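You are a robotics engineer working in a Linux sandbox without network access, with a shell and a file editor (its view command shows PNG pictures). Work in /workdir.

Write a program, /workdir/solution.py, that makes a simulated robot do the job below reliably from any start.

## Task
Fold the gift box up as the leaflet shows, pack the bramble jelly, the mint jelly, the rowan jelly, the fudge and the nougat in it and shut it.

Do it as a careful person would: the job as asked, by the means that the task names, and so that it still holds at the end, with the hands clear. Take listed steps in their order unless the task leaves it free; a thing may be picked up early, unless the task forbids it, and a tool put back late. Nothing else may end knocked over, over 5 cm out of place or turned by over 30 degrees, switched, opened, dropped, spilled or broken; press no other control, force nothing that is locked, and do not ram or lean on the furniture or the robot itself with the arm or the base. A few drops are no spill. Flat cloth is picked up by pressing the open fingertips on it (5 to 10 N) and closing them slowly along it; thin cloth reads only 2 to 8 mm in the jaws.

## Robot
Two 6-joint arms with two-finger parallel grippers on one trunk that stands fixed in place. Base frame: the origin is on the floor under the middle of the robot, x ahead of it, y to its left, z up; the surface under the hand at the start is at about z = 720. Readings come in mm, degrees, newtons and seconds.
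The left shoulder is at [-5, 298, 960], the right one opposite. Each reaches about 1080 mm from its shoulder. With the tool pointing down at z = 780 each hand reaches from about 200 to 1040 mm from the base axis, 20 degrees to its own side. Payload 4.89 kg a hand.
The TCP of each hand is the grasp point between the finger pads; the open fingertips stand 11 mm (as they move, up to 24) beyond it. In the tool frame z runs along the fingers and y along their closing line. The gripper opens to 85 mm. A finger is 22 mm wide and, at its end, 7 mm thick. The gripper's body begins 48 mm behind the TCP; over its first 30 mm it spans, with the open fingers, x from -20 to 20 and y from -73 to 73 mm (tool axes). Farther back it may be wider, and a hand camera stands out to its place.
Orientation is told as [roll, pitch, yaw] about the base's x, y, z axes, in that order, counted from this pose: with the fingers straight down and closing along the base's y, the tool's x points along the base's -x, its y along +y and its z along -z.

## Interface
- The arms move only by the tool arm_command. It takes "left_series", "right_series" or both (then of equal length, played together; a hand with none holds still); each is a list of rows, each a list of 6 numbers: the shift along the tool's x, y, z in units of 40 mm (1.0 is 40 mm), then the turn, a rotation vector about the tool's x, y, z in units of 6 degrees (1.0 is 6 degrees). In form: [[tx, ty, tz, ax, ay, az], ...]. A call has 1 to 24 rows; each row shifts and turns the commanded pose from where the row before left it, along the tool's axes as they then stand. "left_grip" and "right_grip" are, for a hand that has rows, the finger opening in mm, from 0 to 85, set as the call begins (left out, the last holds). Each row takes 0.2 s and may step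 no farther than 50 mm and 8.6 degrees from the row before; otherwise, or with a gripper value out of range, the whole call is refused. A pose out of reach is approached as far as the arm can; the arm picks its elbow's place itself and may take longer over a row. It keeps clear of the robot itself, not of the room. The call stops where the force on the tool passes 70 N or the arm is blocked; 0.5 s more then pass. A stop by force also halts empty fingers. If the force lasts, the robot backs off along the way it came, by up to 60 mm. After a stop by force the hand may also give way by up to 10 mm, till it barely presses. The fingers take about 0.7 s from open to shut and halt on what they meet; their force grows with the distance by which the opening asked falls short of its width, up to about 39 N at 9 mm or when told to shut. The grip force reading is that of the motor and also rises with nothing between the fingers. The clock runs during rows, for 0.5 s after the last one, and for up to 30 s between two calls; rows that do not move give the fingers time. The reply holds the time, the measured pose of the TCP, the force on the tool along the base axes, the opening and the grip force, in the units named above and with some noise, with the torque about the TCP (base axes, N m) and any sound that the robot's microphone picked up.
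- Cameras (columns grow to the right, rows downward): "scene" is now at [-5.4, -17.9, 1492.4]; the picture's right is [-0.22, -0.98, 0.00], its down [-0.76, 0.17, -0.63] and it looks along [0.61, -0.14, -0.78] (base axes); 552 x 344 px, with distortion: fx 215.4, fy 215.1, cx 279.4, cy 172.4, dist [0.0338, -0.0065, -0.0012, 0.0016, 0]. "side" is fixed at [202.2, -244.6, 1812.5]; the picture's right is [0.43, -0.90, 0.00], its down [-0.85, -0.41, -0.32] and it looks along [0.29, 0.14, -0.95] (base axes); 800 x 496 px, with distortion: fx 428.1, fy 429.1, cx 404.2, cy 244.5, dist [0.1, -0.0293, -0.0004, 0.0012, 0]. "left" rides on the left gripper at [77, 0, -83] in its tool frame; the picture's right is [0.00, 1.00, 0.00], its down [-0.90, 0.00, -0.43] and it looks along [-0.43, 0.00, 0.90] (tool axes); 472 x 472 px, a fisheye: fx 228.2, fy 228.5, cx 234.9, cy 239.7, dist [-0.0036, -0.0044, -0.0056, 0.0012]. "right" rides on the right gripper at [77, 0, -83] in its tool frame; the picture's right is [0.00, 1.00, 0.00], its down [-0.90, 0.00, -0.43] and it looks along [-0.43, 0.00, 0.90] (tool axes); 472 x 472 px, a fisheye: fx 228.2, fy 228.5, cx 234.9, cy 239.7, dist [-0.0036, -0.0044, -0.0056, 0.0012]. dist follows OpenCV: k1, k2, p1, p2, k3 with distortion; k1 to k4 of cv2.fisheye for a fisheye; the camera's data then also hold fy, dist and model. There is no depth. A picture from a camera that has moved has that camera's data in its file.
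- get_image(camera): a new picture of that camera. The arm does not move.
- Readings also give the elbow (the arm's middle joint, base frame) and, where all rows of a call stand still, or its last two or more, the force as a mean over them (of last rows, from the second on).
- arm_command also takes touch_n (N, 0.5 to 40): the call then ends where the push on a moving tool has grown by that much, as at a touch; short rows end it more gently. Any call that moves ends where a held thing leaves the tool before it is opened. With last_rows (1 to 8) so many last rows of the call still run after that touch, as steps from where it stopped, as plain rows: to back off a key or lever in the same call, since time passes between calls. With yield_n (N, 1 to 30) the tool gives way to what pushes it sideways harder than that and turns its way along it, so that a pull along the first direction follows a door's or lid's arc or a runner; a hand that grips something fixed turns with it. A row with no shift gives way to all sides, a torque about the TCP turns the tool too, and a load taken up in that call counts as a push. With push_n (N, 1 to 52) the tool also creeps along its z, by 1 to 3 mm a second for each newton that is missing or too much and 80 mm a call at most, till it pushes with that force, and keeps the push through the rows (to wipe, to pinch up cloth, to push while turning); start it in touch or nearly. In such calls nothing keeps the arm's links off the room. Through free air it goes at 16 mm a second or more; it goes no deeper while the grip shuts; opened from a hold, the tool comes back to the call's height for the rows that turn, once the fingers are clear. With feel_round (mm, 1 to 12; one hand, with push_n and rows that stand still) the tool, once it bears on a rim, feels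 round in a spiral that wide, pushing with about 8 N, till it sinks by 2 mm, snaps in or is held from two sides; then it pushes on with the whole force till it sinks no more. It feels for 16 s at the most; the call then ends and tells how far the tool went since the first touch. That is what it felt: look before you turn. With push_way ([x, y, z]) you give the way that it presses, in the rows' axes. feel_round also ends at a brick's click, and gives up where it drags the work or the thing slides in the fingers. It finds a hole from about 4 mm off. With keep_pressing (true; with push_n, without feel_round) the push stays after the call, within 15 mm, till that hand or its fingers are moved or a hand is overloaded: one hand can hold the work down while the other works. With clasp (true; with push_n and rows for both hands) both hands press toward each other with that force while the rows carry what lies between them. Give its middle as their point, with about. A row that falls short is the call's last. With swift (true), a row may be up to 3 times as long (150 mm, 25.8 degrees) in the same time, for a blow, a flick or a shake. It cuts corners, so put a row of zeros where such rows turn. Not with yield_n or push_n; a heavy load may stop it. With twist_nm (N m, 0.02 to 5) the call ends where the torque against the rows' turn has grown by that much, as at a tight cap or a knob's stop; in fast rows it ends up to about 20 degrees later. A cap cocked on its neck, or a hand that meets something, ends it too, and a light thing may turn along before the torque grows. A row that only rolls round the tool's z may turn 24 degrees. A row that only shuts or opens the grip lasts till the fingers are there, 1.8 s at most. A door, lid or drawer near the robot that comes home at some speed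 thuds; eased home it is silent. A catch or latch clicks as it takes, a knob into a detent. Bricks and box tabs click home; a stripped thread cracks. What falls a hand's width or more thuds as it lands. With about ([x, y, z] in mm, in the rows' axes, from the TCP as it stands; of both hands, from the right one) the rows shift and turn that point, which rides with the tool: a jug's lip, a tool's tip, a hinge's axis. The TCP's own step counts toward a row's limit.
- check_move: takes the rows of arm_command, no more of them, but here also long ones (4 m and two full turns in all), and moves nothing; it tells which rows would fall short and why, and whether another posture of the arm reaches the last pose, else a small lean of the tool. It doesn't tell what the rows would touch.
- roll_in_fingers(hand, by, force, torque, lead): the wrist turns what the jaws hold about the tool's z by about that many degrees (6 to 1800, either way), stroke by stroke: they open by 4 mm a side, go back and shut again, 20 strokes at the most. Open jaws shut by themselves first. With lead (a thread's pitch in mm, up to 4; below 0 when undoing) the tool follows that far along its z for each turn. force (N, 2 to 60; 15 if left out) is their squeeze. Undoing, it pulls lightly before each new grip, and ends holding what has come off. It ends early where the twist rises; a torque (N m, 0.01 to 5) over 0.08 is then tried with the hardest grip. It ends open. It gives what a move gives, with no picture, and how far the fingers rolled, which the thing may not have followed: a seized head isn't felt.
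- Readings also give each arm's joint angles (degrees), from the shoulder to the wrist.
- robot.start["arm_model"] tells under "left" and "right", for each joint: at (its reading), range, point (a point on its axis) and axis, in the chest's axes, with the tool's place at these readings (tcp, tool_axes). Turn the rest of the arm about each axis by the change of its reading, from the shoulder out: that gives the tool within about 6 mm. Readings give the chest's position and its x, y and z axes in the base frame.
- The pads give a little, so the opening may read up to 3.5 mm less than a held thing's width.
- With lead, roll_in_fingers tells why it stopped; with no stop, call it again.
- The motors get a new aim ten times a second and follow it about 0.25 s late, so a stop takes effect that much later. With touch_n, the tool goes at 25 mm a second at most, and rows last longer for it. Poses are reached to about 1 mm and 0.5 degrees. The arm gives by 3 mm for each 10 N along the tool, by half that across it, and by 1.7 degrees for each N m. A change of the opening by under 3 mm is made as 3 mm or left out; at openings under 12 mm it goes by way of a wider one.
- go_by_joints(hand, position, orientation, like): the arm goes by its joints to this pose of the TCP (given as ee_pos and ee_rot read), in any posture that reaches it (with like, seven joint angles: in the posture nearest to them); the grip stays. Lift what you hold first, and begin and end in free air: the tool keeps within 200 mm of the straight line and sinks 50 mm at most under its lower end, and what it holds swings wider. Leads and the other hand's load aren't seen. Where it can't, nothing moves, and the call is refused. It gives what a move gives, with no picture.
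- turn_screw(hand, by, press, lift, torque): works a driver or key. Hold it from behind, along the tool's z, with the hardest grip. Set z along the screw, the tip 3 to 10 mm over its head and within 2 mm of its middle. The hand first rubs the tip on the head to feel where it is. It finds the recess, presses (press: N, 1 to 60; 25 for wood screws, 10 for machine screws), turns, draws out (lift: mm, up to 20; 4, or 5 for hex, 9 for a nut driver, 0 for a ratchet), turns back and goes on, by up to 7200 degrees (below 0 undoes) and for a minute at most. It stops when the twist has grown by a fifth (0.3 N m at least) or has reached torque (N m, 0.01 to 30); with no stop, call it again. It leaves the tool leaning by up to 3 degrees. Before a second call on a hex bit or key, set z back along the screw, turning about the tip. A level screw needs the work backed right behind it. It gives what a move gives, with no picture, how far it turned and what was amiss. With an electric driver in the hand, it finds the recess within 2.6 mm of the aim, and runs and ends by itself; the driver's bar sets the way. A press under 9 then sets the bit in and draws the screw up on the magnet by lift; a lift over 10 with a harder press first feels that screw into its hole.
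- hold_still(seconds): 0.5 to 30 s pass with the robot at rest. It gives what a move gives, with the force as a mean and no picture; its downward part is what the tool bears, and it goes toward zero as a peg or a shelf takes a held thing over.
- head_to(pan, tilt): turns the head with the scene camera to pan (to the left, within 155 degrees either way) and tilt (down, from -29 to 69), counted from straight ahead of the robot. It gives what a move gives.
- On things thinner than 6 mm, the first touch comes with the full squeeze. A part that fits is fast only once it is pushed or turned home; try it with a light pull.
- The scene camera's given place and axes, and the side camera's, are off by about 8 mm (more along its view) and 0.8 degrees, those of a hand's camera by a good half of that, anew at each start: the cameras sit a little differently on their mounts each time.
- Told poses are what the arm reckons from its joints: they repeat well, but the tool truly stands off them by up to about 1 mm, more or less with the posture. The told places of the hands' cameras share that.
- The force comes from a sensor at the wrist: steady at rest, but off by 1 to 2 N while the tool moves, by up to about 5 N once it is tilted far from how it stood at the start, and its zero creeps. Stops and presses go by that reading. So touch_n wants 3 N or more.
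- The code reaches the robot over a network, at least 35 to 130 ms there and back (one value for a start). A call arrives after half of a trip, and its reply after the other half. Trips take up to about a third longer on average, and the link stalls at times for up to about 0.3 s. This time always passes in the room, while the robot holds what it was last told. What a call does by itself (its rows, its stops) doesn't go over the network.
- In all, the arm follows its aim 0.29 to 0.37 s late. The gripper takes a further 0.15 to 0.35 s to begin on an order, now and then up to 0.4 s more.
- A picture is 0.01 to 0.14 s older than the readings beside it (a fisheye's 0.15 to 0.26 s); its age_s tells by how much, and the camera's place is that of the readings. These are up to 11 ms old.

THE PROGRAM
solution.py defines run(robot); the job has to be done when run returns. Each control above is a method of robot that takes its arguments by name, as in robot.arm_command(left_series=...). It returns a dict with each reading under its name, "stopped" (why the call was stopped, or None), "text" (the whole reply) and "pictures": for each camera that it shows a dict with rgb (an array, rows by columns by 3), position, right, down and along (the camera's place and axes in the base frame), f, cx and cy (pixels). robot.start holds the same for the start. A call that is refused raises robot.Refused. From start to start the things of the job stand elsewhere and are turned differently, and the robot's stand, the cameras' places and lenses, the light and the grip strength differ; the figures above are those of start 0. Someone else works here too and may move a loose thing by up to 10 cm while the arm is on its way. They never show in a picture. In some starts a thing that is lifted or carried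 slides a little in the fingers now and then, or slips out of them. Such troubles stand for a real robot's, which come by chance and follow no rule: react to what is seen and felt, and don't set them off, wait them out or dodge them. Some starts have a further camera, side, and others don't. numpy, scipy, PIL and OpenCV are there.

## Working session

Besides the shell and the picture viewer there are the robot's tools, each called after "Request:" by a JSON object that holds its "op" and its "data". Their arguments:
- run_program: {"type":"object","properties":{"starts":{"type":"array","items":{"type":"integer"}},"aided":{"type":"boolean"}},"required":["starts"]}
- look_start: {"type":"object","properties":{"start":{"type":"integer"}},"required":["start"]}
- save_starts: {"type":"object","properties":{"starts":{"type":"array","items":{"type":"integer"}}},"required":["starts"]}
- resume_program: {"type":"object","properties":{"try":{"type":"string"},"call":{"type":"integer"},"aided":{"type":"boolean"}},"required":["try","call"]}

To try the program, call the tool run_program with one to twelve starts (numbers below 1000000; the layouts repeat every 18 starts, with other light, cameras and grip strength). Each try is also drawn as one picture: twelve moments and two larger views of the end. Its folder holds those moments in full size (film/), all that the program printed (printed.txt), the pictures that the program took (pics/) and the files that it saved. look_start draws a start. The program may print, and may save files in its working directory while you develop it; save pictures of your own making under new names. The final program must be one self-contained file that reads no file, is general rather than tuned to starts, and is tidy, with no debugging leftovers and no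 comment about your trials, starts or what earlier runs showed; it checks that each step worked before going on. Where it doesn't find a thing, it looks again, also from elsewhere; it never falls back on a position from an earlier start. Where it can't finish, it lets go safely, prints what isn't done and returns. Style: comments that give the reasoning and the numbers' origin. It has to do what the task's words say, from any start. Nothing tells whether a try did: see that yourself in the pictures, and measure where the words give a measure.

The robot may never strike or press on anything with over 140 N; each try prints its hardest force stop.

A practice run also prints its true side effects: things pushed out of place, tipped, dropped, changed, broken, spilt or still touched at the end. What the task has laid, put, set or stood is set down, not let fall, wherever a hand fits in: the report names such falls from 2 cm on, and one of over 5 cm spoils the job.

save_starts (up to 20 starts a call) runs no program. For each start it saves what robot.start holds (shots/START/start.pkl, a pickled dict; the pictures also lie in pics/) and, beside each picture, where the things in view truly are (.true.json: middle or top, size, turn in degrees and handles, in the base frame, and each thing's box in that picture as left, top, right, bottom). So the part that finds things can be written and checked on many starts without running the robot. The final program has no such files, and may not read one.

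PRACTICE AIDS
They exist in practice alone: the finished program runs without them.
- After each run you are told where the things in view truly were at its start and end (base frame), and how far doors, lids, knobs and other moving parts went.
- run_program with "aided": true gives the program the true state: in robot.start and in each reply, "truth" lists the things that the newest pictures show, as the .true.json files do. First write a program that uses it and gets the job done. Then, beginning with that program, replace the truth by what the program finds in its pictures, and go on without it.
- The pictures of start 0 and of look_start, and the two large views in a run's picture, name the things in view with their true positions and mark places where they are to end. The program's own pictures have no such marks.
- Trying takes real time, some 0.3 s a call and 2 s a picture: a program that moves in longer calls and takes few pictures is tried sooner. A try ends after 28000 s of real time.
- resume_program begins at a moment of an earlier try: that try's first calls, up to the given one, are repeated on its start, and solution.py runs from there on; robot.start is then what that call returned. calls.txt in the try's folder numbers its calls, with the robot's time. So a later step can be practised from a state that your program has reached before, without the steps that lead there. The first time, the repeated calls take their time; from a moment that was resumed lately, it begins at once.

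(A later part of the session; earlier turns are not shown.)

View /workdir/pics/a.png

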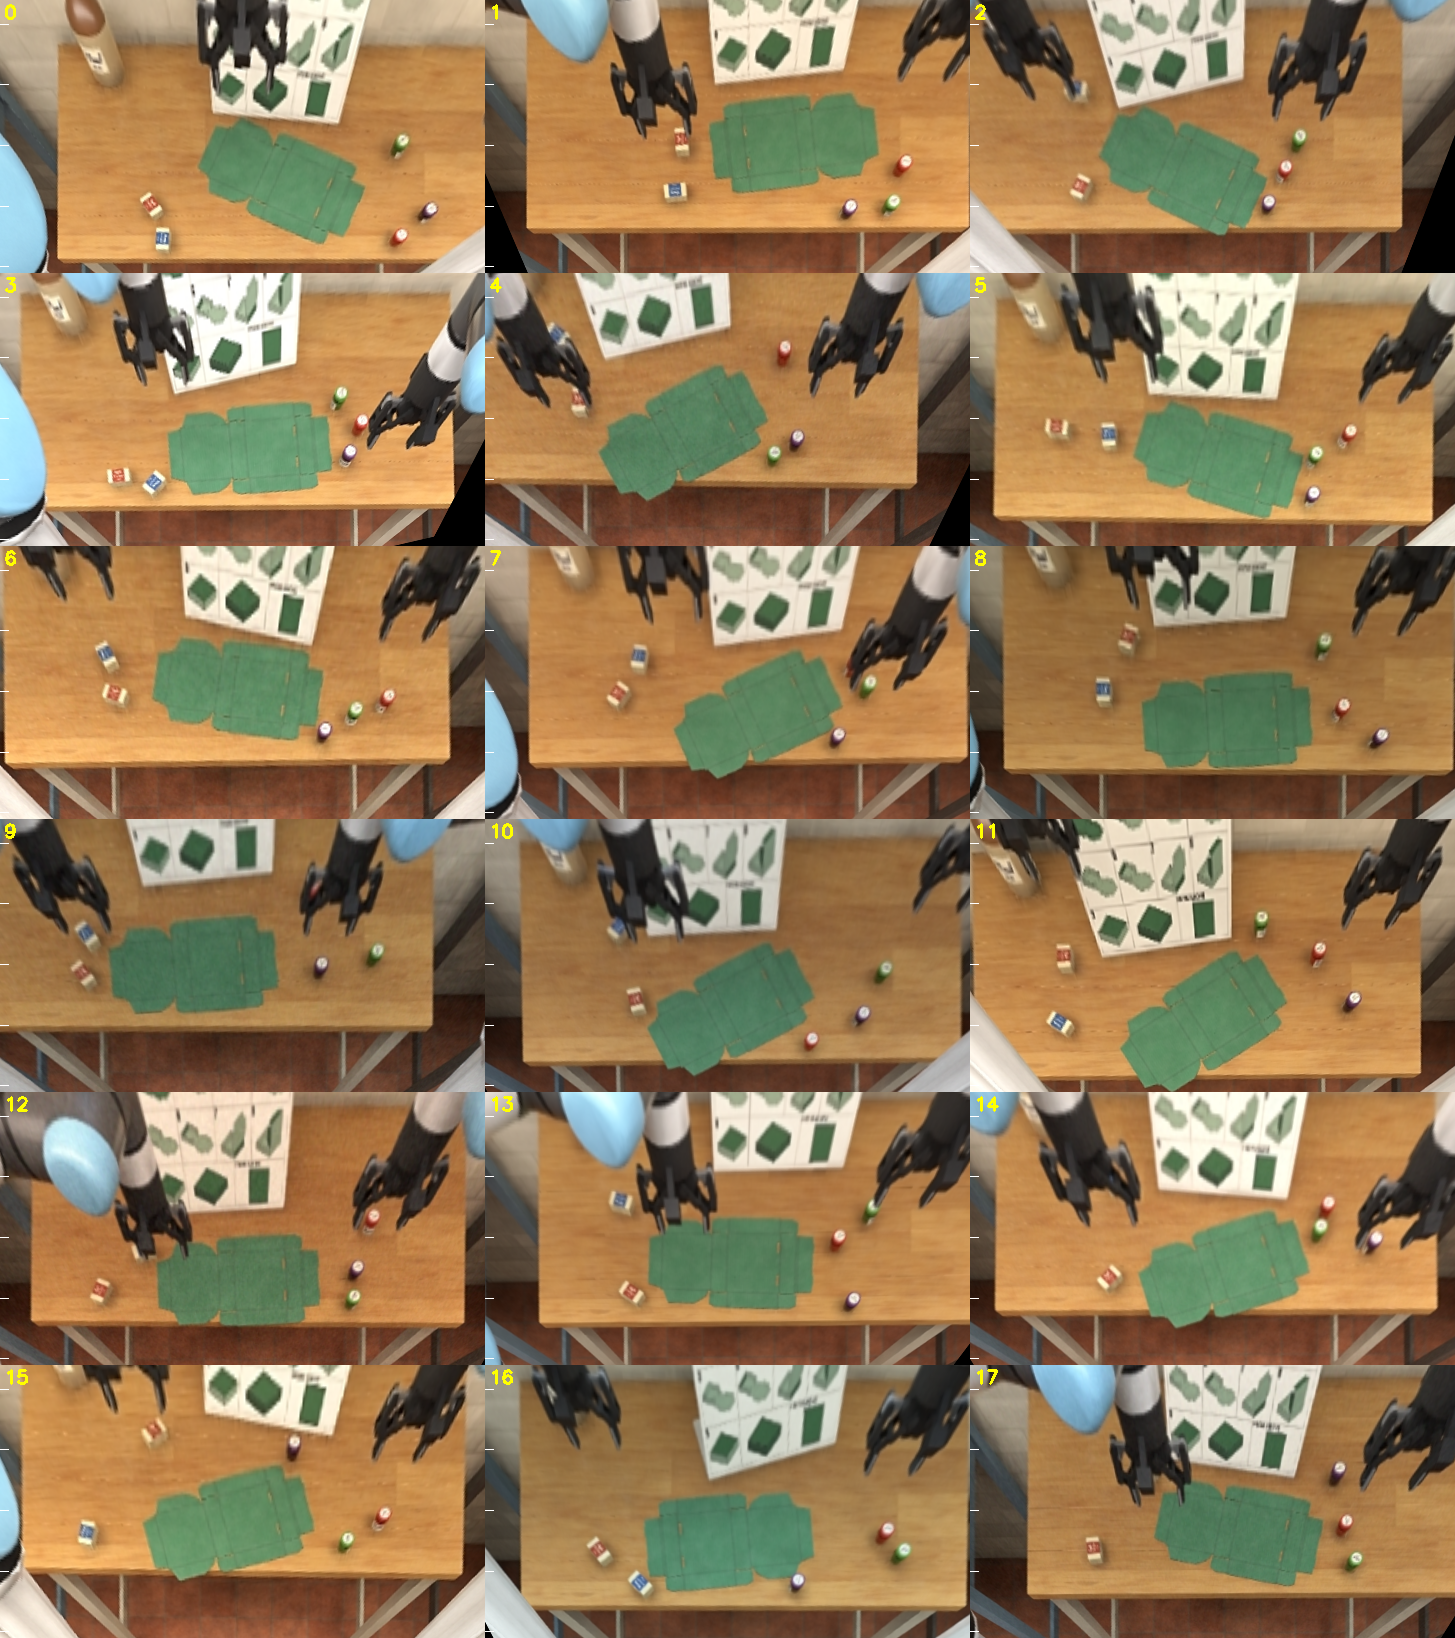

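```bash
cd /workdir; ls; wc -l dev/*.py; cat dev/lib0.py dev/aid.py dev/lib1.py
```

```text
dev
pics
runs
shots
solution.py
start0
   26 dev/aid.py
   15 dev/cam.py
   21 dev/e1.py
   13 dev/e10.py
   13 dev/e11.py
   29 dev/e12.py
   21 dev/e13.py
   10 dev/e14.py
   22 dev/e2.py
   22 dev/e3.py
   12 dev/e4.py
   14 dev/e5.py
   17 dev/e6.py
   19 dev/e7.py
   32 dev/e8.py
   27 dev/e9.py
   22 dev/layouts.py
   78 dev/lib0.py
   82 dev/lib1.py
   18 dev/m.py
  513 total
import numpy as np, cv2, pickle, math, re
from scipy.spatial.transform import Rotation as Rot
np.set_printoptions(precision=1, suppress=True, linewidth=200)
R0 = np.diag([-1., 1., -1.])
def rpy(r): return Rot.from_euler('xyz', r, degrees=True).as_matrix() @ R0
def to_rpy(R): return Rot.from_matrix(R @ R0).as_euler('xyz', degrees=True)
def rot(axis, deg):
    a = np.asarray(axis, float); return Rot.from_rotvec(a/np.linalg.norm(a)*math.radians(deg)).as_matrix()
def T(p, R):
    M = np.eye(4); M[:3,:3] = R; M[:3,3] = p; return M
def unit(v):
    v = np.asarray(v, float); return v/np.linalg.norm(v)
def axes(z, y=None, x=None):
    z = unit(z)
    if y is not None:
        y = np.asarray(y,float); y = unit(y - z*(y@z)); x = np.cross(y, z)
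    else:
        x = np.asarray(x,float); x = unit(x - z*(x@z)); y = np.cross(z, x)
    return np.column_stack([x, y, z])
def between(A, B, s):
    rv = Rot.from_matrix(A[:3,:3].T @ B[:3,:3]).as_rotvec()
    return T(A[:3,3]*(1-s) + B[:3,3]*s, A[:3,:3] @ Rot.from_rotvec(rv*s).as_matrix())
def gap(A, B):
    return np.linalg.norm(A[:3,3]-B[:3,3]), math.degrees(Rot.from_matrix(A[:3,:3].T @ B[:3,:3]).magnitude())
def row(A, B):
    return [float(v) for v in np.r_[A[:3,:3].T @ (B[:3,3]-A[:3,3])/40, np.degrees(Rot.from_matrix(A[:3,:3].T @ B[:3,:3]).as_rotvec())/6]]
HANDS = ('left', 'right')
class Bot:
    def __init__(s, robot):
        s.r = robot; s.last = robot.start; s.n = 0
        s.cmd = {h: s.pose(h) for h in HANDS}
    def pose(s, h): return T(s.last[h+'_ee_pos'], rpy(s.last[h+'_ee_rot']))
    def force(s, h): return np.array(s.last[h+'_ft_force'])
    def go(s, left=None, right=None, step=40., turn=8., show=None, **kw):
        paths = {h: (p if isinstance(p, list) else [p]) for h, p in (('left', left), ('right', right)) if p is not None}
        n = max(len(p) for p in paths.values())
        for h in paths: paths[h] = [s.cmd[h]] + paths[h] + [paths[h][-1]]*(n-len(paths[h]))
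        dense = {h: [] for h in paths}
        for i in range(n):
            k = 1
            for p in paths.values():
                d, a = gap(p[i], p[i+1]); k = max(k, math.ceil(d/step-1e-6), math.ceil(a/turn-1e-6))
            for h, p in paths.items(): dense[h] += [between(p[i], p[i+1], (j+1)/k) for j in range(k)]
        N = len(next(iter(dense.values()))); i = 0; extra = {}
        while i < N:
            args = dict(kw); part = {h: p[i:i+24] for h, p in dense.items()}; m = len(next(iter(part.values())))
            for h, P in extra.items(): part.setdefault(h, [P]*m)
            for h, p in part.items():
                seq = [s.cmd[h]] + p
                args[h+'_series'] = [row(a, b) for a, b in zip(seq, seq[1:])]
            before = dict(s.cmd); extra = {}
            s.last = s.r.arm_command(**args); s.n += 1
            odd = [l for l in s.last['text'].split('\n') if not re.match('time_s|left_|right_|chest|head pan|(left|right) joints allow|stopped in|hardest press|stops so far', l)]
            if odd: print('   TEXT', odd)
            for h, p in part.items(): s.cmd[h] = p[-1]
            st = s.last['stopped']
            if 'out of reach' in s.last['text']: raise RuntimeError(s.last['text'][-300:])
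            if st:
                print('STOPPED', st)
                for h in HANDS: s.cmd[h] = s.pose(h)
                if 'left the tool' not in st: break
                extra = {h: before[h] for h in HANDS if h not in dense}
                i += max(0, int(re.search(r'row (\d+)', st).group(1)) - 2) if re.search(r'row (\d+)', st) else m-1
                continue
            i += 24
        if show is not None: s.show(show, list(paths))
        return s.last
    def show(s, tag, hands=HANDS):
        for h in hands:
            P = s.pose(h)
            print(f'[{s.n}] t={s.last["time_s"]:.1f}', tag, h, 'p', P[:3,3], 'err', P[:3,3]-s.cmd[h][:3,3], '%.1f' % gap(P, s.cmd[h])[1], 'F', s.force(h), 'w', s.last[h+'_grip_width'], 'q', np.array(s.last[h+'_joint angles']).round().astype(int))
    def pic(s, cam):
        r = s.r.get_image(camera=cam); s.n += 1
        s.last = {**s.last, **r}
        return r['pictures'][cam]
_LOG = open('log.txt', 'w')
def print(*a, **k):
    import builtins; builtins.print(*a, file=_LOG, flush=True)
SH = {'left side':'LS','right side':'RS','left front ear':'LFE','right front ear':'RFE','left back ear':'LBE','right back ear':'RBE','front wall':'FW','wall top':'WT','inner wall':'IW','back wall':'BW','lid':'LID','left lid wing':'LW','right lid wing':'RW','lid flap':'FL'}
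def truth(b, cams=('side',), quiet=False):
    D = {}
    for c in cams:
        b.pic(c)
        for t in b.last.get('truth', []): D[t['name'].replace('gift box ', '')] = t
    if not quiet:
        print('   TRUTH', ' '.join(f'{SH[k]}={D[k]["now"]}' for k in SH if k in D and D[k]['now']), [(t['centre'], t['yaw'], t['tilt']) for k, t in D.items() if k == 'gift box'])
    return D
def box_frame(D):
    t = D['gift box']
    return T([t['centre'][0], t['centre'][1], 720.], rot([0,0,1], t['yaw']))
def tip(B, p, R, off=(0,0,24)):
    return B @ T(np.asarray(p,float) - R @ np.asarray(off,float), R)
def cs(a): return math.cos(math.radians(a)), math.sin(math.radians(a))
def ff(b, tag=''):
    print(f'[{b.n}]', tag, 'FL', b.force('left'), 'FR', b.force('right'), 'eL', b.pose('left')[:3,3]-b.cmd['left'][:3,3], 'eR', b.pose('right')[:3,3]-b.cmd['right'][:3,3], [l for l in b.last['text'].split('\n') if 'sound' in l or 'heard' in l])
def tlen(w): return 24 - (56.95 - math.sqrt(57.15**2 - (w/2-4.9)**2))
def tlen(w): return 24.3 - (56.78 - math.sqrt(57.15**2 - (w/2-6.5)**2))
def tp(b, B, off, h='right'):
    return (np.linalg.inv(B) @ b.pose(h) @ np.r_[off,1])[:3]

def TT(b, tag, h='right', cams=('right','side'), B=None):
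    print(f'[{b.n}]', tag, 'F', b.force(h), 'w', b.last[h+'_grip_width'], 'err', b.pose(h)[:3,3]-b.cmd[h][:3,3], snd(b)); return truth(b, cams)
def snd(b): return [l for l in b.last['text'].split('\n') if re.search('sound|heard|click|thud', l)]
import re
def tlen(w): return 24.3 - (56.78 - math.sqrt(57.15**2 - (w/2-6.5)**2))
def shifted(P, d):
    Q = P.copy(); Q[:3,3] += d; return Q
def frame(B, x, y, deg):
    return B @ T([x,y,0], rot([0,0,1],deg))
def press(b, h, P, fz, side=(0,0)):
    """P: pose at first touch. Press with fz; side: wanted sideways force on the tool."""
    b.go(**{h: shifted(P,[0,0,70])}, **{h+'_grip':0})
    b.go(**{h: shifted(P,[0,0,8])})
    f0 = b.force(h)
    out = unit(np.r_[P[:2,3]-[60, 420 if h=='left' else -420], 0])
    b.go(**{h: shifted(P, np.array([0,0,-0.45*fz]) - out*0.1*fz - np.r_[side,0]*0.33)}, step=3)
    for k in range(2):
        e = np.r_[side,fz] - (b.force(h)-f0)
        if np.abs(e).max() < 2.5: break
        b.go(**{h: shifted(b.cmd[h], -e*[0.3,0.3,0.4])})
    print('press', h, b.force(h)-f0)
def unpress(b, h, up=70):
    P = b.pose(h); b.go(**{h: [shifted(P,[0,0,3]), shifted(P,[0,0,up])]})
def face(a, r):
    c,s = cs(a); return np.array([r*c+1.5*s, 1.5+r*s-1.5*c])
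class Pair:
    def __init__(s, H, w, cam_out=True):
        s.H=H; s.w=w; s.h=w/2+2.4; s.sg = 1 if cam_out else -1
    def __call__(s, p1, p2=None):
        p2 = p1 if p2 is None else p2
        dx,dz=p2[0]-p1[0],p2[1]-p1[1]; dy=math.sqrt(4*s.h**2-dx*dx-dz*dz)
        R = axes([0,0,-1], y=[dx,dy,dz]); yv=unit([dx,dy,dz])*-s.sg; zv=unit(np.array([0,0,-1.])+yv*yv[2]); R=np.column_stack([np.cross(yv,zv),yv,zv])
        return tip(s.H,[(p1[0]+p2[0])/2,0,(p1[1]+p2[1])/2],R,(-11*s.sg,0,tlen(s.w)))
def get_under(b, h, two, L, push=7, lift=10):
    g = lambda *p, **k: b.go(**{h: list(p)}, **k)
    g(two((L+6,90),(L+11,90)), **{h+'_grip':two.w}); g(two((L+6,10),(L+11,10)))
    f0 = b.force(h)
    g(two((L+5,-2),(L+10,0)), step=3); print('table', b.force(h)-f0)
    x = L-push
    g(*[two((x,-2),(x+9,0))]*2, step=2); print('push', b.force(h)-f0)
    g(two((x-.5,lift),(x+9,1)), two((x-.5,lift),(x-1.5,1.5)), step=2); print('over', b.force(h)-f0)
    g(two((x+9,lift),(x-1.5,2)), two((x+9,2),(x-1.5,2)), two((x,2)), step=3); print('both', b.force(h)-f0)
def swing(two, L, a, margin=9):
    if a < 90:
        return two(face(a, L-np.interp(a,[0,50,85],[6,5,0])) - [0, margin-np.interp(a,[10,60,90],[3,3,0])])
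    return two(face(a, L-margin))
def fold(b, h, two, L, amax, dwell=8):
    get_under(b, h, two, L)
    b.go(**{h: [swing(two,L,a) for a in np.r_[14:50:3, np.linspace(50,amax,int((amax-50)/5))]]})
    print('at max', b.force(h)); truth(b,(h,))
    b.r.hold_still(seconds=dwell)
    b.go(**{h: [two(face(a,L-9)) for a in np.linspace(amax,60,12)]})
    b.go(**{h: shifted(b.cmd[h],[0,0,60])})
def ear(b, h, B, sx, sy, amax=138, dwell=8, r=40, z=20):
    hinge = np.array([sx*(96.6+5), sy*83.3])
    d = lambda a: np.array([-sx*cs(a)[1], sy*cs(a)[0]]); n = lambda a: np.array([sx*cs(a)[0], sy*cs(a)[1]])
    nx = n(135); nx = nx if nx[0] < 0 else -nx
    R = axes([0,0,-1], x=[*nx,0])
    def at(a, z=z, extra=0):
        rad = 11*abs(cs(a-135)[0]) + 14*abs(cs(a-135)[1])
        return tip(B, [*(hinge + r*d(a) + (1.5+rad+extra)*n(a)), z], R)
    g = lambda *p, **k: b.go(**{h: list(p)}, **k)
    g(at(0,90,18), **{h+'_grip':0}); g(at(0,z,18)); f0 = b.force(h)
    for lo,hi in ((0,45),(45,90),(90,amax)):
        g(*[at(a) for a in np.linspace(lo,hi,6)], step=8); print('ear', hi, B[:3,:3].T@(b.force(h)-f0))
    truth(b,(h,'side'))
    b.r.hold_still(seconds=dwell)
    g(*[at(a) for a in np.linspace(amax,65,8)], at(65,90))
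    truth(b,(h,'side'))
def chain(t1, tot, r=50):
    u = lambda a: np.array(cs(a)); t2 = min(.6*(tot-t1), 90)
    return 50.9*u(t1) + 7*u(t1+t2) + face(tot, r)
def jaws(H, A, Q, cam=-1):
    """outer pad tip at A, inner pad tip at Q (x,z in H)"""
    d = np.array([Q[0]-A[0],0,Q[1]-A[1]]); w = np.linalg.norm(d); y = d/w
    z = np.array([-y[2],0,y[0]]); z = z if z[2] < 0 else -z
    y = y*(-cam)
    return tip(H, [(A[0]+Q[0])/2,0,(A[1]+Q[1])/2], np.column_stack([np.cross(y,z),y,z]), (0,0,tlen(w))), w
def fold2(b, h, two, L, amax, dwell=8, push=7):
    get_under(b, h, two, L, push)
    b.go(**{h: [swing(two,L,a) for a in np.r_[16:50:3, 50:101:5]]})
    b.go(**{h: [two(face(a,L-7)) for a in np.linspace(100,amax,12)]}, **{h+'_grip':0})
    TT(b,'max',h,(h,))
    b.r.hold_still(seconds=dwell)
    b.go(**{h: [two(face(a,L-7)) for a in np.linspace(amax,65,12)]})
    b.go(**{h: shifted(b.cmd[h],[0,0,60])}); TT(b,'rest',h,(h,))
```

```bash
cd /workdir; for e in e4 e5 e6 e8 e10 e11 e12 e13 e14; do echo "#### $e"; cat dev/$e.py; done; cat dev/cam.py dev/layouts.py dev/m.py; ls runs
```

```text
#### e4
def run(robot):
    b = Bot(robot)
    D = truth(b); B = box_frame(D)
    RL = rot([1,0,0], -35) @ R0
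    press(b,'left',tip(B,[0,45,3+1.5],RL),25,B[:2,0]*2)
    B = box_frame(truth(b,('left',)))
    fold(b,'right',Pair(frame(B,-96.6,-15,180),50),51,140)
    B = box_frame(truth(b,('right',)))
    b.go(left=shifted(b.cmd['left'],B[:3,0]*2.0)); ff(b)
    fold(b,'right',Pair(frame(B,96.6,-15,0),50,False),51,140)
    truth(b,('right',))
    b.go(right=tip(B,[0,-200,150],R0)); truth(b,('right','side'))
#### e5
def run(robot):
    b = Bot(robot)
    b.cmd['left'][:3,3] -= [2.4,0.6,12.6]
    D = truth(b); B = box_frame(D)
    ear(b,'right',B,-1,-1)
    ear(b,'right',B,1,-1)
    unpress(b,'left')
    b.go(left=tip(B,[0,200,150],R0))
    RR = rot([1,0,0], 35) @ R0
    press(b,'right',tip(B,[0,-35,3+1.5],RR),15)
    ear(b,'left',B,-1,1)
    ear(b,'left',B,1,1)
    unpress(b,'right')
    b.go(left=tip(B,[0,150,150],R0), right=tip(B,[0,-200,150],R0)); truth(b,('left','right','side'))
#### e6
def run(robot):
    b = Bot(robot)
    D = truth(b); B = box_frame(D)
    RL = rot([1,0,0], -25) @ R0
    press(b,'left',tip(B,[0,45,3+1.5],RL),25,B[:2,1]*0)
    B = box_frame(truth(b,('left',)))
    H = frame(B,0,-86.5,-90); two = Pair(H,46); L=108
    g = lambda *p, **k: b.go(right=list(p), **k)
    get_under(b,'right',two,L,push=6); TT(b,'under')
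    g(*[swing(two,L,a) for a in np.r_[8:30:2]]); TT(b,'30')
    g(*[swing(two,L,a) for a in np.r_[30:61:3]]); TT(b,'60')
    g(*[swing(two,L-1,a) for a in np.r_[63:97:3]]); TT(b,'96')
    def top(a, r=44):   # a: total angle of the inner wall
        w = (a-90)/2
        return np.array([-7*cs(w)[1], 52.4+7*cs(w)[0]]) + face(a, r) - [0,1.5]
    g(*[two(top(a)) for a in np.r_[110:141:5]]); TT(b,'140')
    g(*[two(top(a)) for a in np.r_[145:181:5]]); TT(b,'180')
#### e8
def run(robot):
    b = Bot(robot)
    b.cmd['right'][:3,3] -= [-1.4,-0.7,0.7]; b.cmd['left'][:3,3] -= [0,0,12]
    B = box_frame(truth(b,('right',)))
    g = lambda *p, **k: b.go(right=list(p), **k)
    H = frame(B,0,-86.5,-90)
    Rv = axes([0,0,-1], x=[1,0,0])
    def at(c, off=0, dz=0): return tip(H,[c[0],0,c[1]+dz],Rv,(off,0,24.3))
    def on(t1, tot): return at(chain(t1,tot),0,-2) if tot <= 180 else at(chain(t1,tot,39),11,-2.5)
    g(*[at(chain(93,a,45),-11) for a in (110,115,120,125)], on(94,140), right_grip=0, step=6)
    g(*[on(t,a) for t,a in zip(np.linspace(94,76,5),np.linspace(140,148,5))]); TT(b,'150')
    g(*[on(75,a) for a in np.r_[155:181:5]]); TT(b,'180')
    g(*[on(t,a) for t,a in zip(np.linspace(75,82,7),np.r_[185:216:5])]); TT(b,'215')
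    b.r.hold_still(seconds=4)
    g(*[on(82,a) for a in (205,195,185)], at([-20,55]), at([-2,55]), step=5); TT(b,'top')
    for z in (48,42,36):
        g(at([-2,z]), step=3); TT(b,z)
    b.r.hold_still(seconds=8); TT(b,'dwelt')
    g(at([-2,56]), at([5,62]), at([15,75]), at([25,100]), step=5); TT(b,'free')
    g(at([25,140]))
    def two(A, w, lean): return jaws(H, A, np.array(A)+w*np.array([-cs(lean)[0],cs(lean)[1]]))[0]
    g(two([90,75],85,55), right_grip=85); g(two([40,32],85,55), two([2,32],85,55), step=10); TT(b,'up')
    g(*[two([2,32],52,55)]*3, right_grip=52); TT(b,'52')
    for tot in (180,190,200,210,220,230,240,250,260):
        Q = chain(89,tot,np.interp(tot,[180,260],[36,41])); A = np.array([1.5,min(32,Q[1]-np.interp(tot,[200,240],[10,0]))]); P,w = jaws(H,A,Q)
        g(P,P, right_grip=round(w,1))
        if tot % 20 == 0: TT(b,(tot,round(w)))
    P,w = jaws(H,[1.5,11],[-9,11]); g(P,P,P,right_grip=10.5); TT(b,'loose')
    P,w = jaws(H,[1.5,8],[-9,8]); g(P,P,P,right_grip=0); TT(b,'shut')
    g(P,P,P, right_grip=30); TT(b,'open')
    g(P,P,P, right_grip=70)
    g(shifted(b.cmd['right'],[0,0,120])); unpress(b,'left',120); TT(b,'up',cams=('left','right','side'))
#### e10
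def run(robot):
    b = Bot(robot)
    B = box_frame(truth(b,('right',)))
    Rv = rot([0,0,1],90) @ R0
    P = tip(B,[0,-83,56.5],Rv)
    b.go(right=shifted(P,[0,0,40]), right_grip=0); b.go(right=shifted(P,[0,0,3]))
    for dz in (-3,-7,-11,-15,-19):
        b.go(right=shifted(P,[0.2*dz,0,dz]), step=2); TT(b,dz)
    unpress(b,'right',100); TT(b,'up')
    b.go(left=tip(B,[0,30,90],rot([0,0,1],90) @ R0)); b.pic('left')
    for name, RR, RL, xr, xl in (('P', rot([0,1,0],-15)@R0, rot([0,0,1],-90) @ rot([1,0,0], -25) @ R0, -45, 50),):
        b.go(left=tip(B,[0,150,150],R0), right=tip(B,[xr,-83,90],RR))
        print(b.r.check_move(left_series=[row(b.cmd['left'], tip(B,[xl,-83,130],RL))])['text'])
#### e11
def run(robot):
    b = Bot(robot)
    b.go(right=shifted(b.cmd['right'],[0,0,80]))
    B = box_frame(truth(b,('right',)))
    b.go(left=tip(B,[-100,330,150],R0), right=tip(B,[0,100,150],R0))
    RR = rot([1,0,0], 25) @ R0
    press(b,'right',tip(B,[0,175,3+1.5],RR),25)
    fold2(b,'left',Pair(frame(B,-91.6,240,180),44),41,150)
    B = box_frame(truth(b,('right','side')))
    fold2(b,'left',Pair(frame(B,91.6,240,0),44,False),41,150)
    B = box_frame(truth(b,('right','side')))
    fold2(b,'left',Pair(frame(B,0,300.8,90),50),42,155)
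    unpress(b,'right',120); b.go(left=tip(B,[0,330,150],R0), right=tip(B,[0,100,150],R0)); truth(b,('left','right','side'))
#### e12
def lidpt(t1, tot, r): return 50.9*np.array(cs(t1)) + face(tot, r)
def run(robot):
    b = Bot(robot)
    B = box_frame(truth(b,('right',)))
    Rv = rot([0,0,1],90) @ rot([0,1,0],-20) @ R0
    press(b,'right',tip(B,[0,-35,3],Rv,(11,0,24)),25)
    H = frame(B,0,86.7,90); two = Pair(H,50,False); L=215.6
    g = lambda *p, **k: b.go(left=list(p), **k)
    def ramp(c, lean, up, w=50):
        co, si = cs(lean); R = axes([-si,0,-co], x=[-co,0,si])
        return tip(H,[c[0],0,c[1]],R,(11,0,tlen(w)-up))
    get_under(b,'left',two,L,6); TT(b,'under','left',('left','side'))
    g(ramp((L-6,10),0,8), ramp((L-6,14),20,10), ramp((L-5,22),40,12), ramp((L-5,26),40,20), step=3, turn=4); TT(b,'ramp','left',('side',))
    g(*[ramp(face(a,L-3),40,20) for a in np.r_[9:41:3]]); TT(b,'40','left',('side',))
    g(*[ramp(face(a,L-3-np.interp(a,[45,60],[0,22])),40,np.interp(a,[45,60],[20,0])) for a in np.r_[42:100:4]]); TT(b,'100','left',('side',))
    b.r.hold_still(seconds=8)
    g(*[ramp(face(a,L-25),40,0) for a in np.r_[95:39:-5]], ramp((220,130),40,0)); TT(b,'rest','left',('left','side'))
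    unpress(b,'right',90)
    B = box_frame(truth(b,('right',))); H = frame(B,0,86.7,90)
    press(b,'right',tip(B,[0,-83,54],Rv,(11,0,24)),15)
    def at(t1,tot,r=145):
        return ramp(lidpt(t1,tot,r),np.interp(tot,[100,170],[40,15]),0,0)
    g(at(45,45), left_grip=0)
    g(*[at(a,a+np.interp(a,[50,90],[0,12])) for a in np.r_[45:91:5]], *[at(90,a) for a in np.r_[105:136:5]]); TT(b,135,'left',('right','side'))
    unpress(b,'right',8); b.go(right=tip(B,[0,-150,70],Rv))
    for a in (150,158,163,168,173,177,180,183):
        g(at(90,a), step=5); TT(b,a,'left',('right','side'))
    b.r.hold_still(seconds=8)
    g(shifted(b.cmd['left'],[0,0,60]), step=5); TT(b,'off','left',('left','right','side'))
#### e13
def lidpt(t1, tot, r): return 50.9*np.array(cs(t1)) + face(tot, r)
def run(robot):
    b = Bot(robot)
    B = box_frame(truth(b,('right','side'))); H = frame(B,0,86.7,90)
    g = lambda *p, **k: b.go(left=list(p), **k)
    def ramp(c, lean, up, w=50):
        co, si = cs(lean); R = axes([-si,0,-co], x=[-co,0,si])
        return tip(H,[c[0],0,c[1]],R,(11,0,tlen(w)-up))
    def at(t1,tot,r=135):
        return ramp(lidpt(t1,tot,r),np.interp(tot,[100,170],[40,15]),0,0)
    Rv = rot([0,0,1],90) @ rot([0,1,0],-35) @ R0
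    f = lambda y: tip(B,[0,y,66],Rv,(-11,0,24))
    b.go(right=f(-100)); b.go(right=f(-73), step=3); TT(b,'guide')
    g(at(90,170), step=3, touch_n=8); TT(b,170,'left',('right','side'))
    b.go(right=f(-110))
    B = box_frame(truth(b,('right','side'))); H = frame(B,0,86.7,90)
    for a in (174,178,181,184):
        g(at(90,a), step=3, touch_n=15); TT(b,a,'left',('right','side'))
    b.r.hold_still(seconds=10)
    g(shifted(b.cmd['left'],[0,0,120]), step=5); TT(b,'off','left',('left','right','side'))
    b.r.hold_still(seconds=20); TT(b,'later','left',('left','right','side'))
#### e14
def run(robot):
    b = Bot(robot)
    B = box_frame(truth(b,('right','side')))
    g = lambda *p, **k: b.go(left=list(p), **k)
    b.go(right=tip(B,[0,-220,120],R0))
    Rv = rot([0,0,1],90) @ rot([0,1,0],10) @ R0
    at = lambda y,z: tip(B,[0,y,z],Rv,(-11,0,24.3))
    g(at(-60,100)); b.last.update(b.r.hold_still(seconds=1)); f0=b.force('left')
    for y,z in ((-60,70),(-60,66),(-60,62),(-60,58),(-60,54),(-60,50),(-64,46),(-64,53),(-64,56),(-64,59),(-64,62),(-64,66),(-64,72),(-64,80)):
        g(at(y,z), step=3); b.last.update(b.r.hold_still(seconds=1)); print(y,z, b.force('left')-f0); truth(b,('scene','side','right'))
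import numpy as np, cv2, json
def load(path):
    c = json.load(open(path+'.json')); c['rgb'] = cv2.imread(path+'.png')[:,:,::-1].copy()
    for k in ('position','right','down','along','dist'): c[k]=np.array(c[k],float)
    return c
def project(c, P):
    P = np.asarray(P,float); d = P - c['position']
    x,y,z = d@c['right'], d@c['down'], d@c['along']; k=c['dist']
    if c['model']=='fisheye':
        r = np.hypot(x,y); t = np.arctan2(r,z); t2=t*t
        s = t*(1+t2*(k[0]+t2*(k[1]+t2*(k[2]+t2*k[3]))))/np.maximum(r,1e-9); u,v = x*s,y*s
    else:
        x,y = x/z,y/z; r2=x*x+y*y; s=1+r2*(k[0]+r2*(k[1]+r2*k[4]))
        u = x*s+2*k[2]*x*y+k[3]*(r2+2*x*x); v=y*s+k[2]*(r2+2*y*y)+2*k[3]*x*y
    return np.stack([c['cx']+c['f']*u, c['cy']+c['fy']*v],-1)
import json, glob, numpy as np, cv2, sys
sys.path.insert(0,'/workdir/dev'); from cam import *
def things(s):
    D={}
    for f in sorted(glob.glob(f'/workdir/shots/{s}/pics/*.true.json')):
        d=json.load(open(f))
        for t in (d if isinstance(d,list) else d['things']): D[t['name']]=t
    return D
def rect(c, x0,x1,y0,y1, z=720, s=2.0):
    X,Y=np.meshgrid(np.arange(x1,x0,-s),np.arange(y1,y0,-s),indexing='ij')
    uv=project(c,np.stack([X,Y,np.full_like(X,z)],-1)).astype(np.float32)
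    return cv2.remap(c['rgb'],uv[...,0],uv[...,1],cv2.INTER_LINEAR)
if __name__=='__main__':
    ims=[]
    for s in range(18):
        D=things(s); b=D['gift box']
        print(s,'box',b['centre'][:2],b['yaw'],'|',' '.join(f"{k[:3]}({t['centre'][0]:.0f},{t['centre'][1]:.0f})"+(f"y{t['yaw']:.0f}" if k=='leaflet' else '') for k,t in D.items() if not k.startswith('gift') and 'centre' in t), 'side' if glob.glob(f'/workdir/shots/{s}/pics/000_side.png') else '')
        c=load(f'/workdir/shots/{s}/pics/000_scene'); im=rect(c,380,1280,-800,800,s=3.3)[:,:,::-1].copy()
        cv2.putText(im,str(s),(4,18),0,.6,(0,255,255),2)
        for x in range(400,1300,200): cv2.line(im,(0,int((1280-x)/3.3)),(8,int((1280-x)/3.3)),(255,255,255))
        ims.append(im)
    cv2.imwrite('/workdir/pics/a.png',np.vstack([np.hstack(ims[i:i+3]) for i in range(0,18,3)]))
import sys, cv2, numpy as np, glob
# usage: m.py run n[:x0,y0,x1,y1] ... -> pics/a.png
d = sorted(glob.glob('/workdir/runs/%s*' % sys.argv[1]))[-1] if sys.argv[1] != '-' else sorted(glob.glob('/workdir/runs/*'))[-1]
H = 472; ims = []
for a in sys.argv[2:]:
    n, *c = a.split(':')
    fs = sorted(glob.glob(d+'/pics/*.png'))
    f = fs[int(n)] if n[0] == '-' else [x for x in fs if x.split('/')[-1].startswith(n)][0]
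    im = cv2.imread(f)
    if c: x0,y0,x1,y1 = map(int, c[0].split(',')); im = im[y0:y1, x0:x1]
    im = cv2.resize(im, (int(im.shape[1]*H/im.shape[0]), H), interpolation=cv2.INTER_CUBIC)
    cv2.putText(im, f.split('/')[-1][:-4], (4,16), 0, .5, (0,255,255), 1); ims.append(im)
rows = [[]]
for im in ims:
    if sum(i.shape[1] for i in rows[-1]) + im.shape[1] > 1500: rows.append([])
    rows[-1].append(im)
rows = [np.hstack(r) for r in rows if r]; W = max(r.shape[1] for r in rows)
cv2.imwrite('/workdir/pics/a.png', np.vstack([np.pad(r, ((0,0),(0,W-r.shape[1]),(0,0))) for r in rows]))
002_start11
003_start13
004_start13
005_start13
006_start13
007_start13
008_start4
009_start13
010_start13
011_start13
012_start13
013_start13
014_start13
015_start13
016_start13
017_start13
018_start13
019_start13
020_start13
021_start13
022_start13
023_start13
024_start13
025_start13
026_start13
027_start13
028_start13
029_start13
030_start13
031_start13
```

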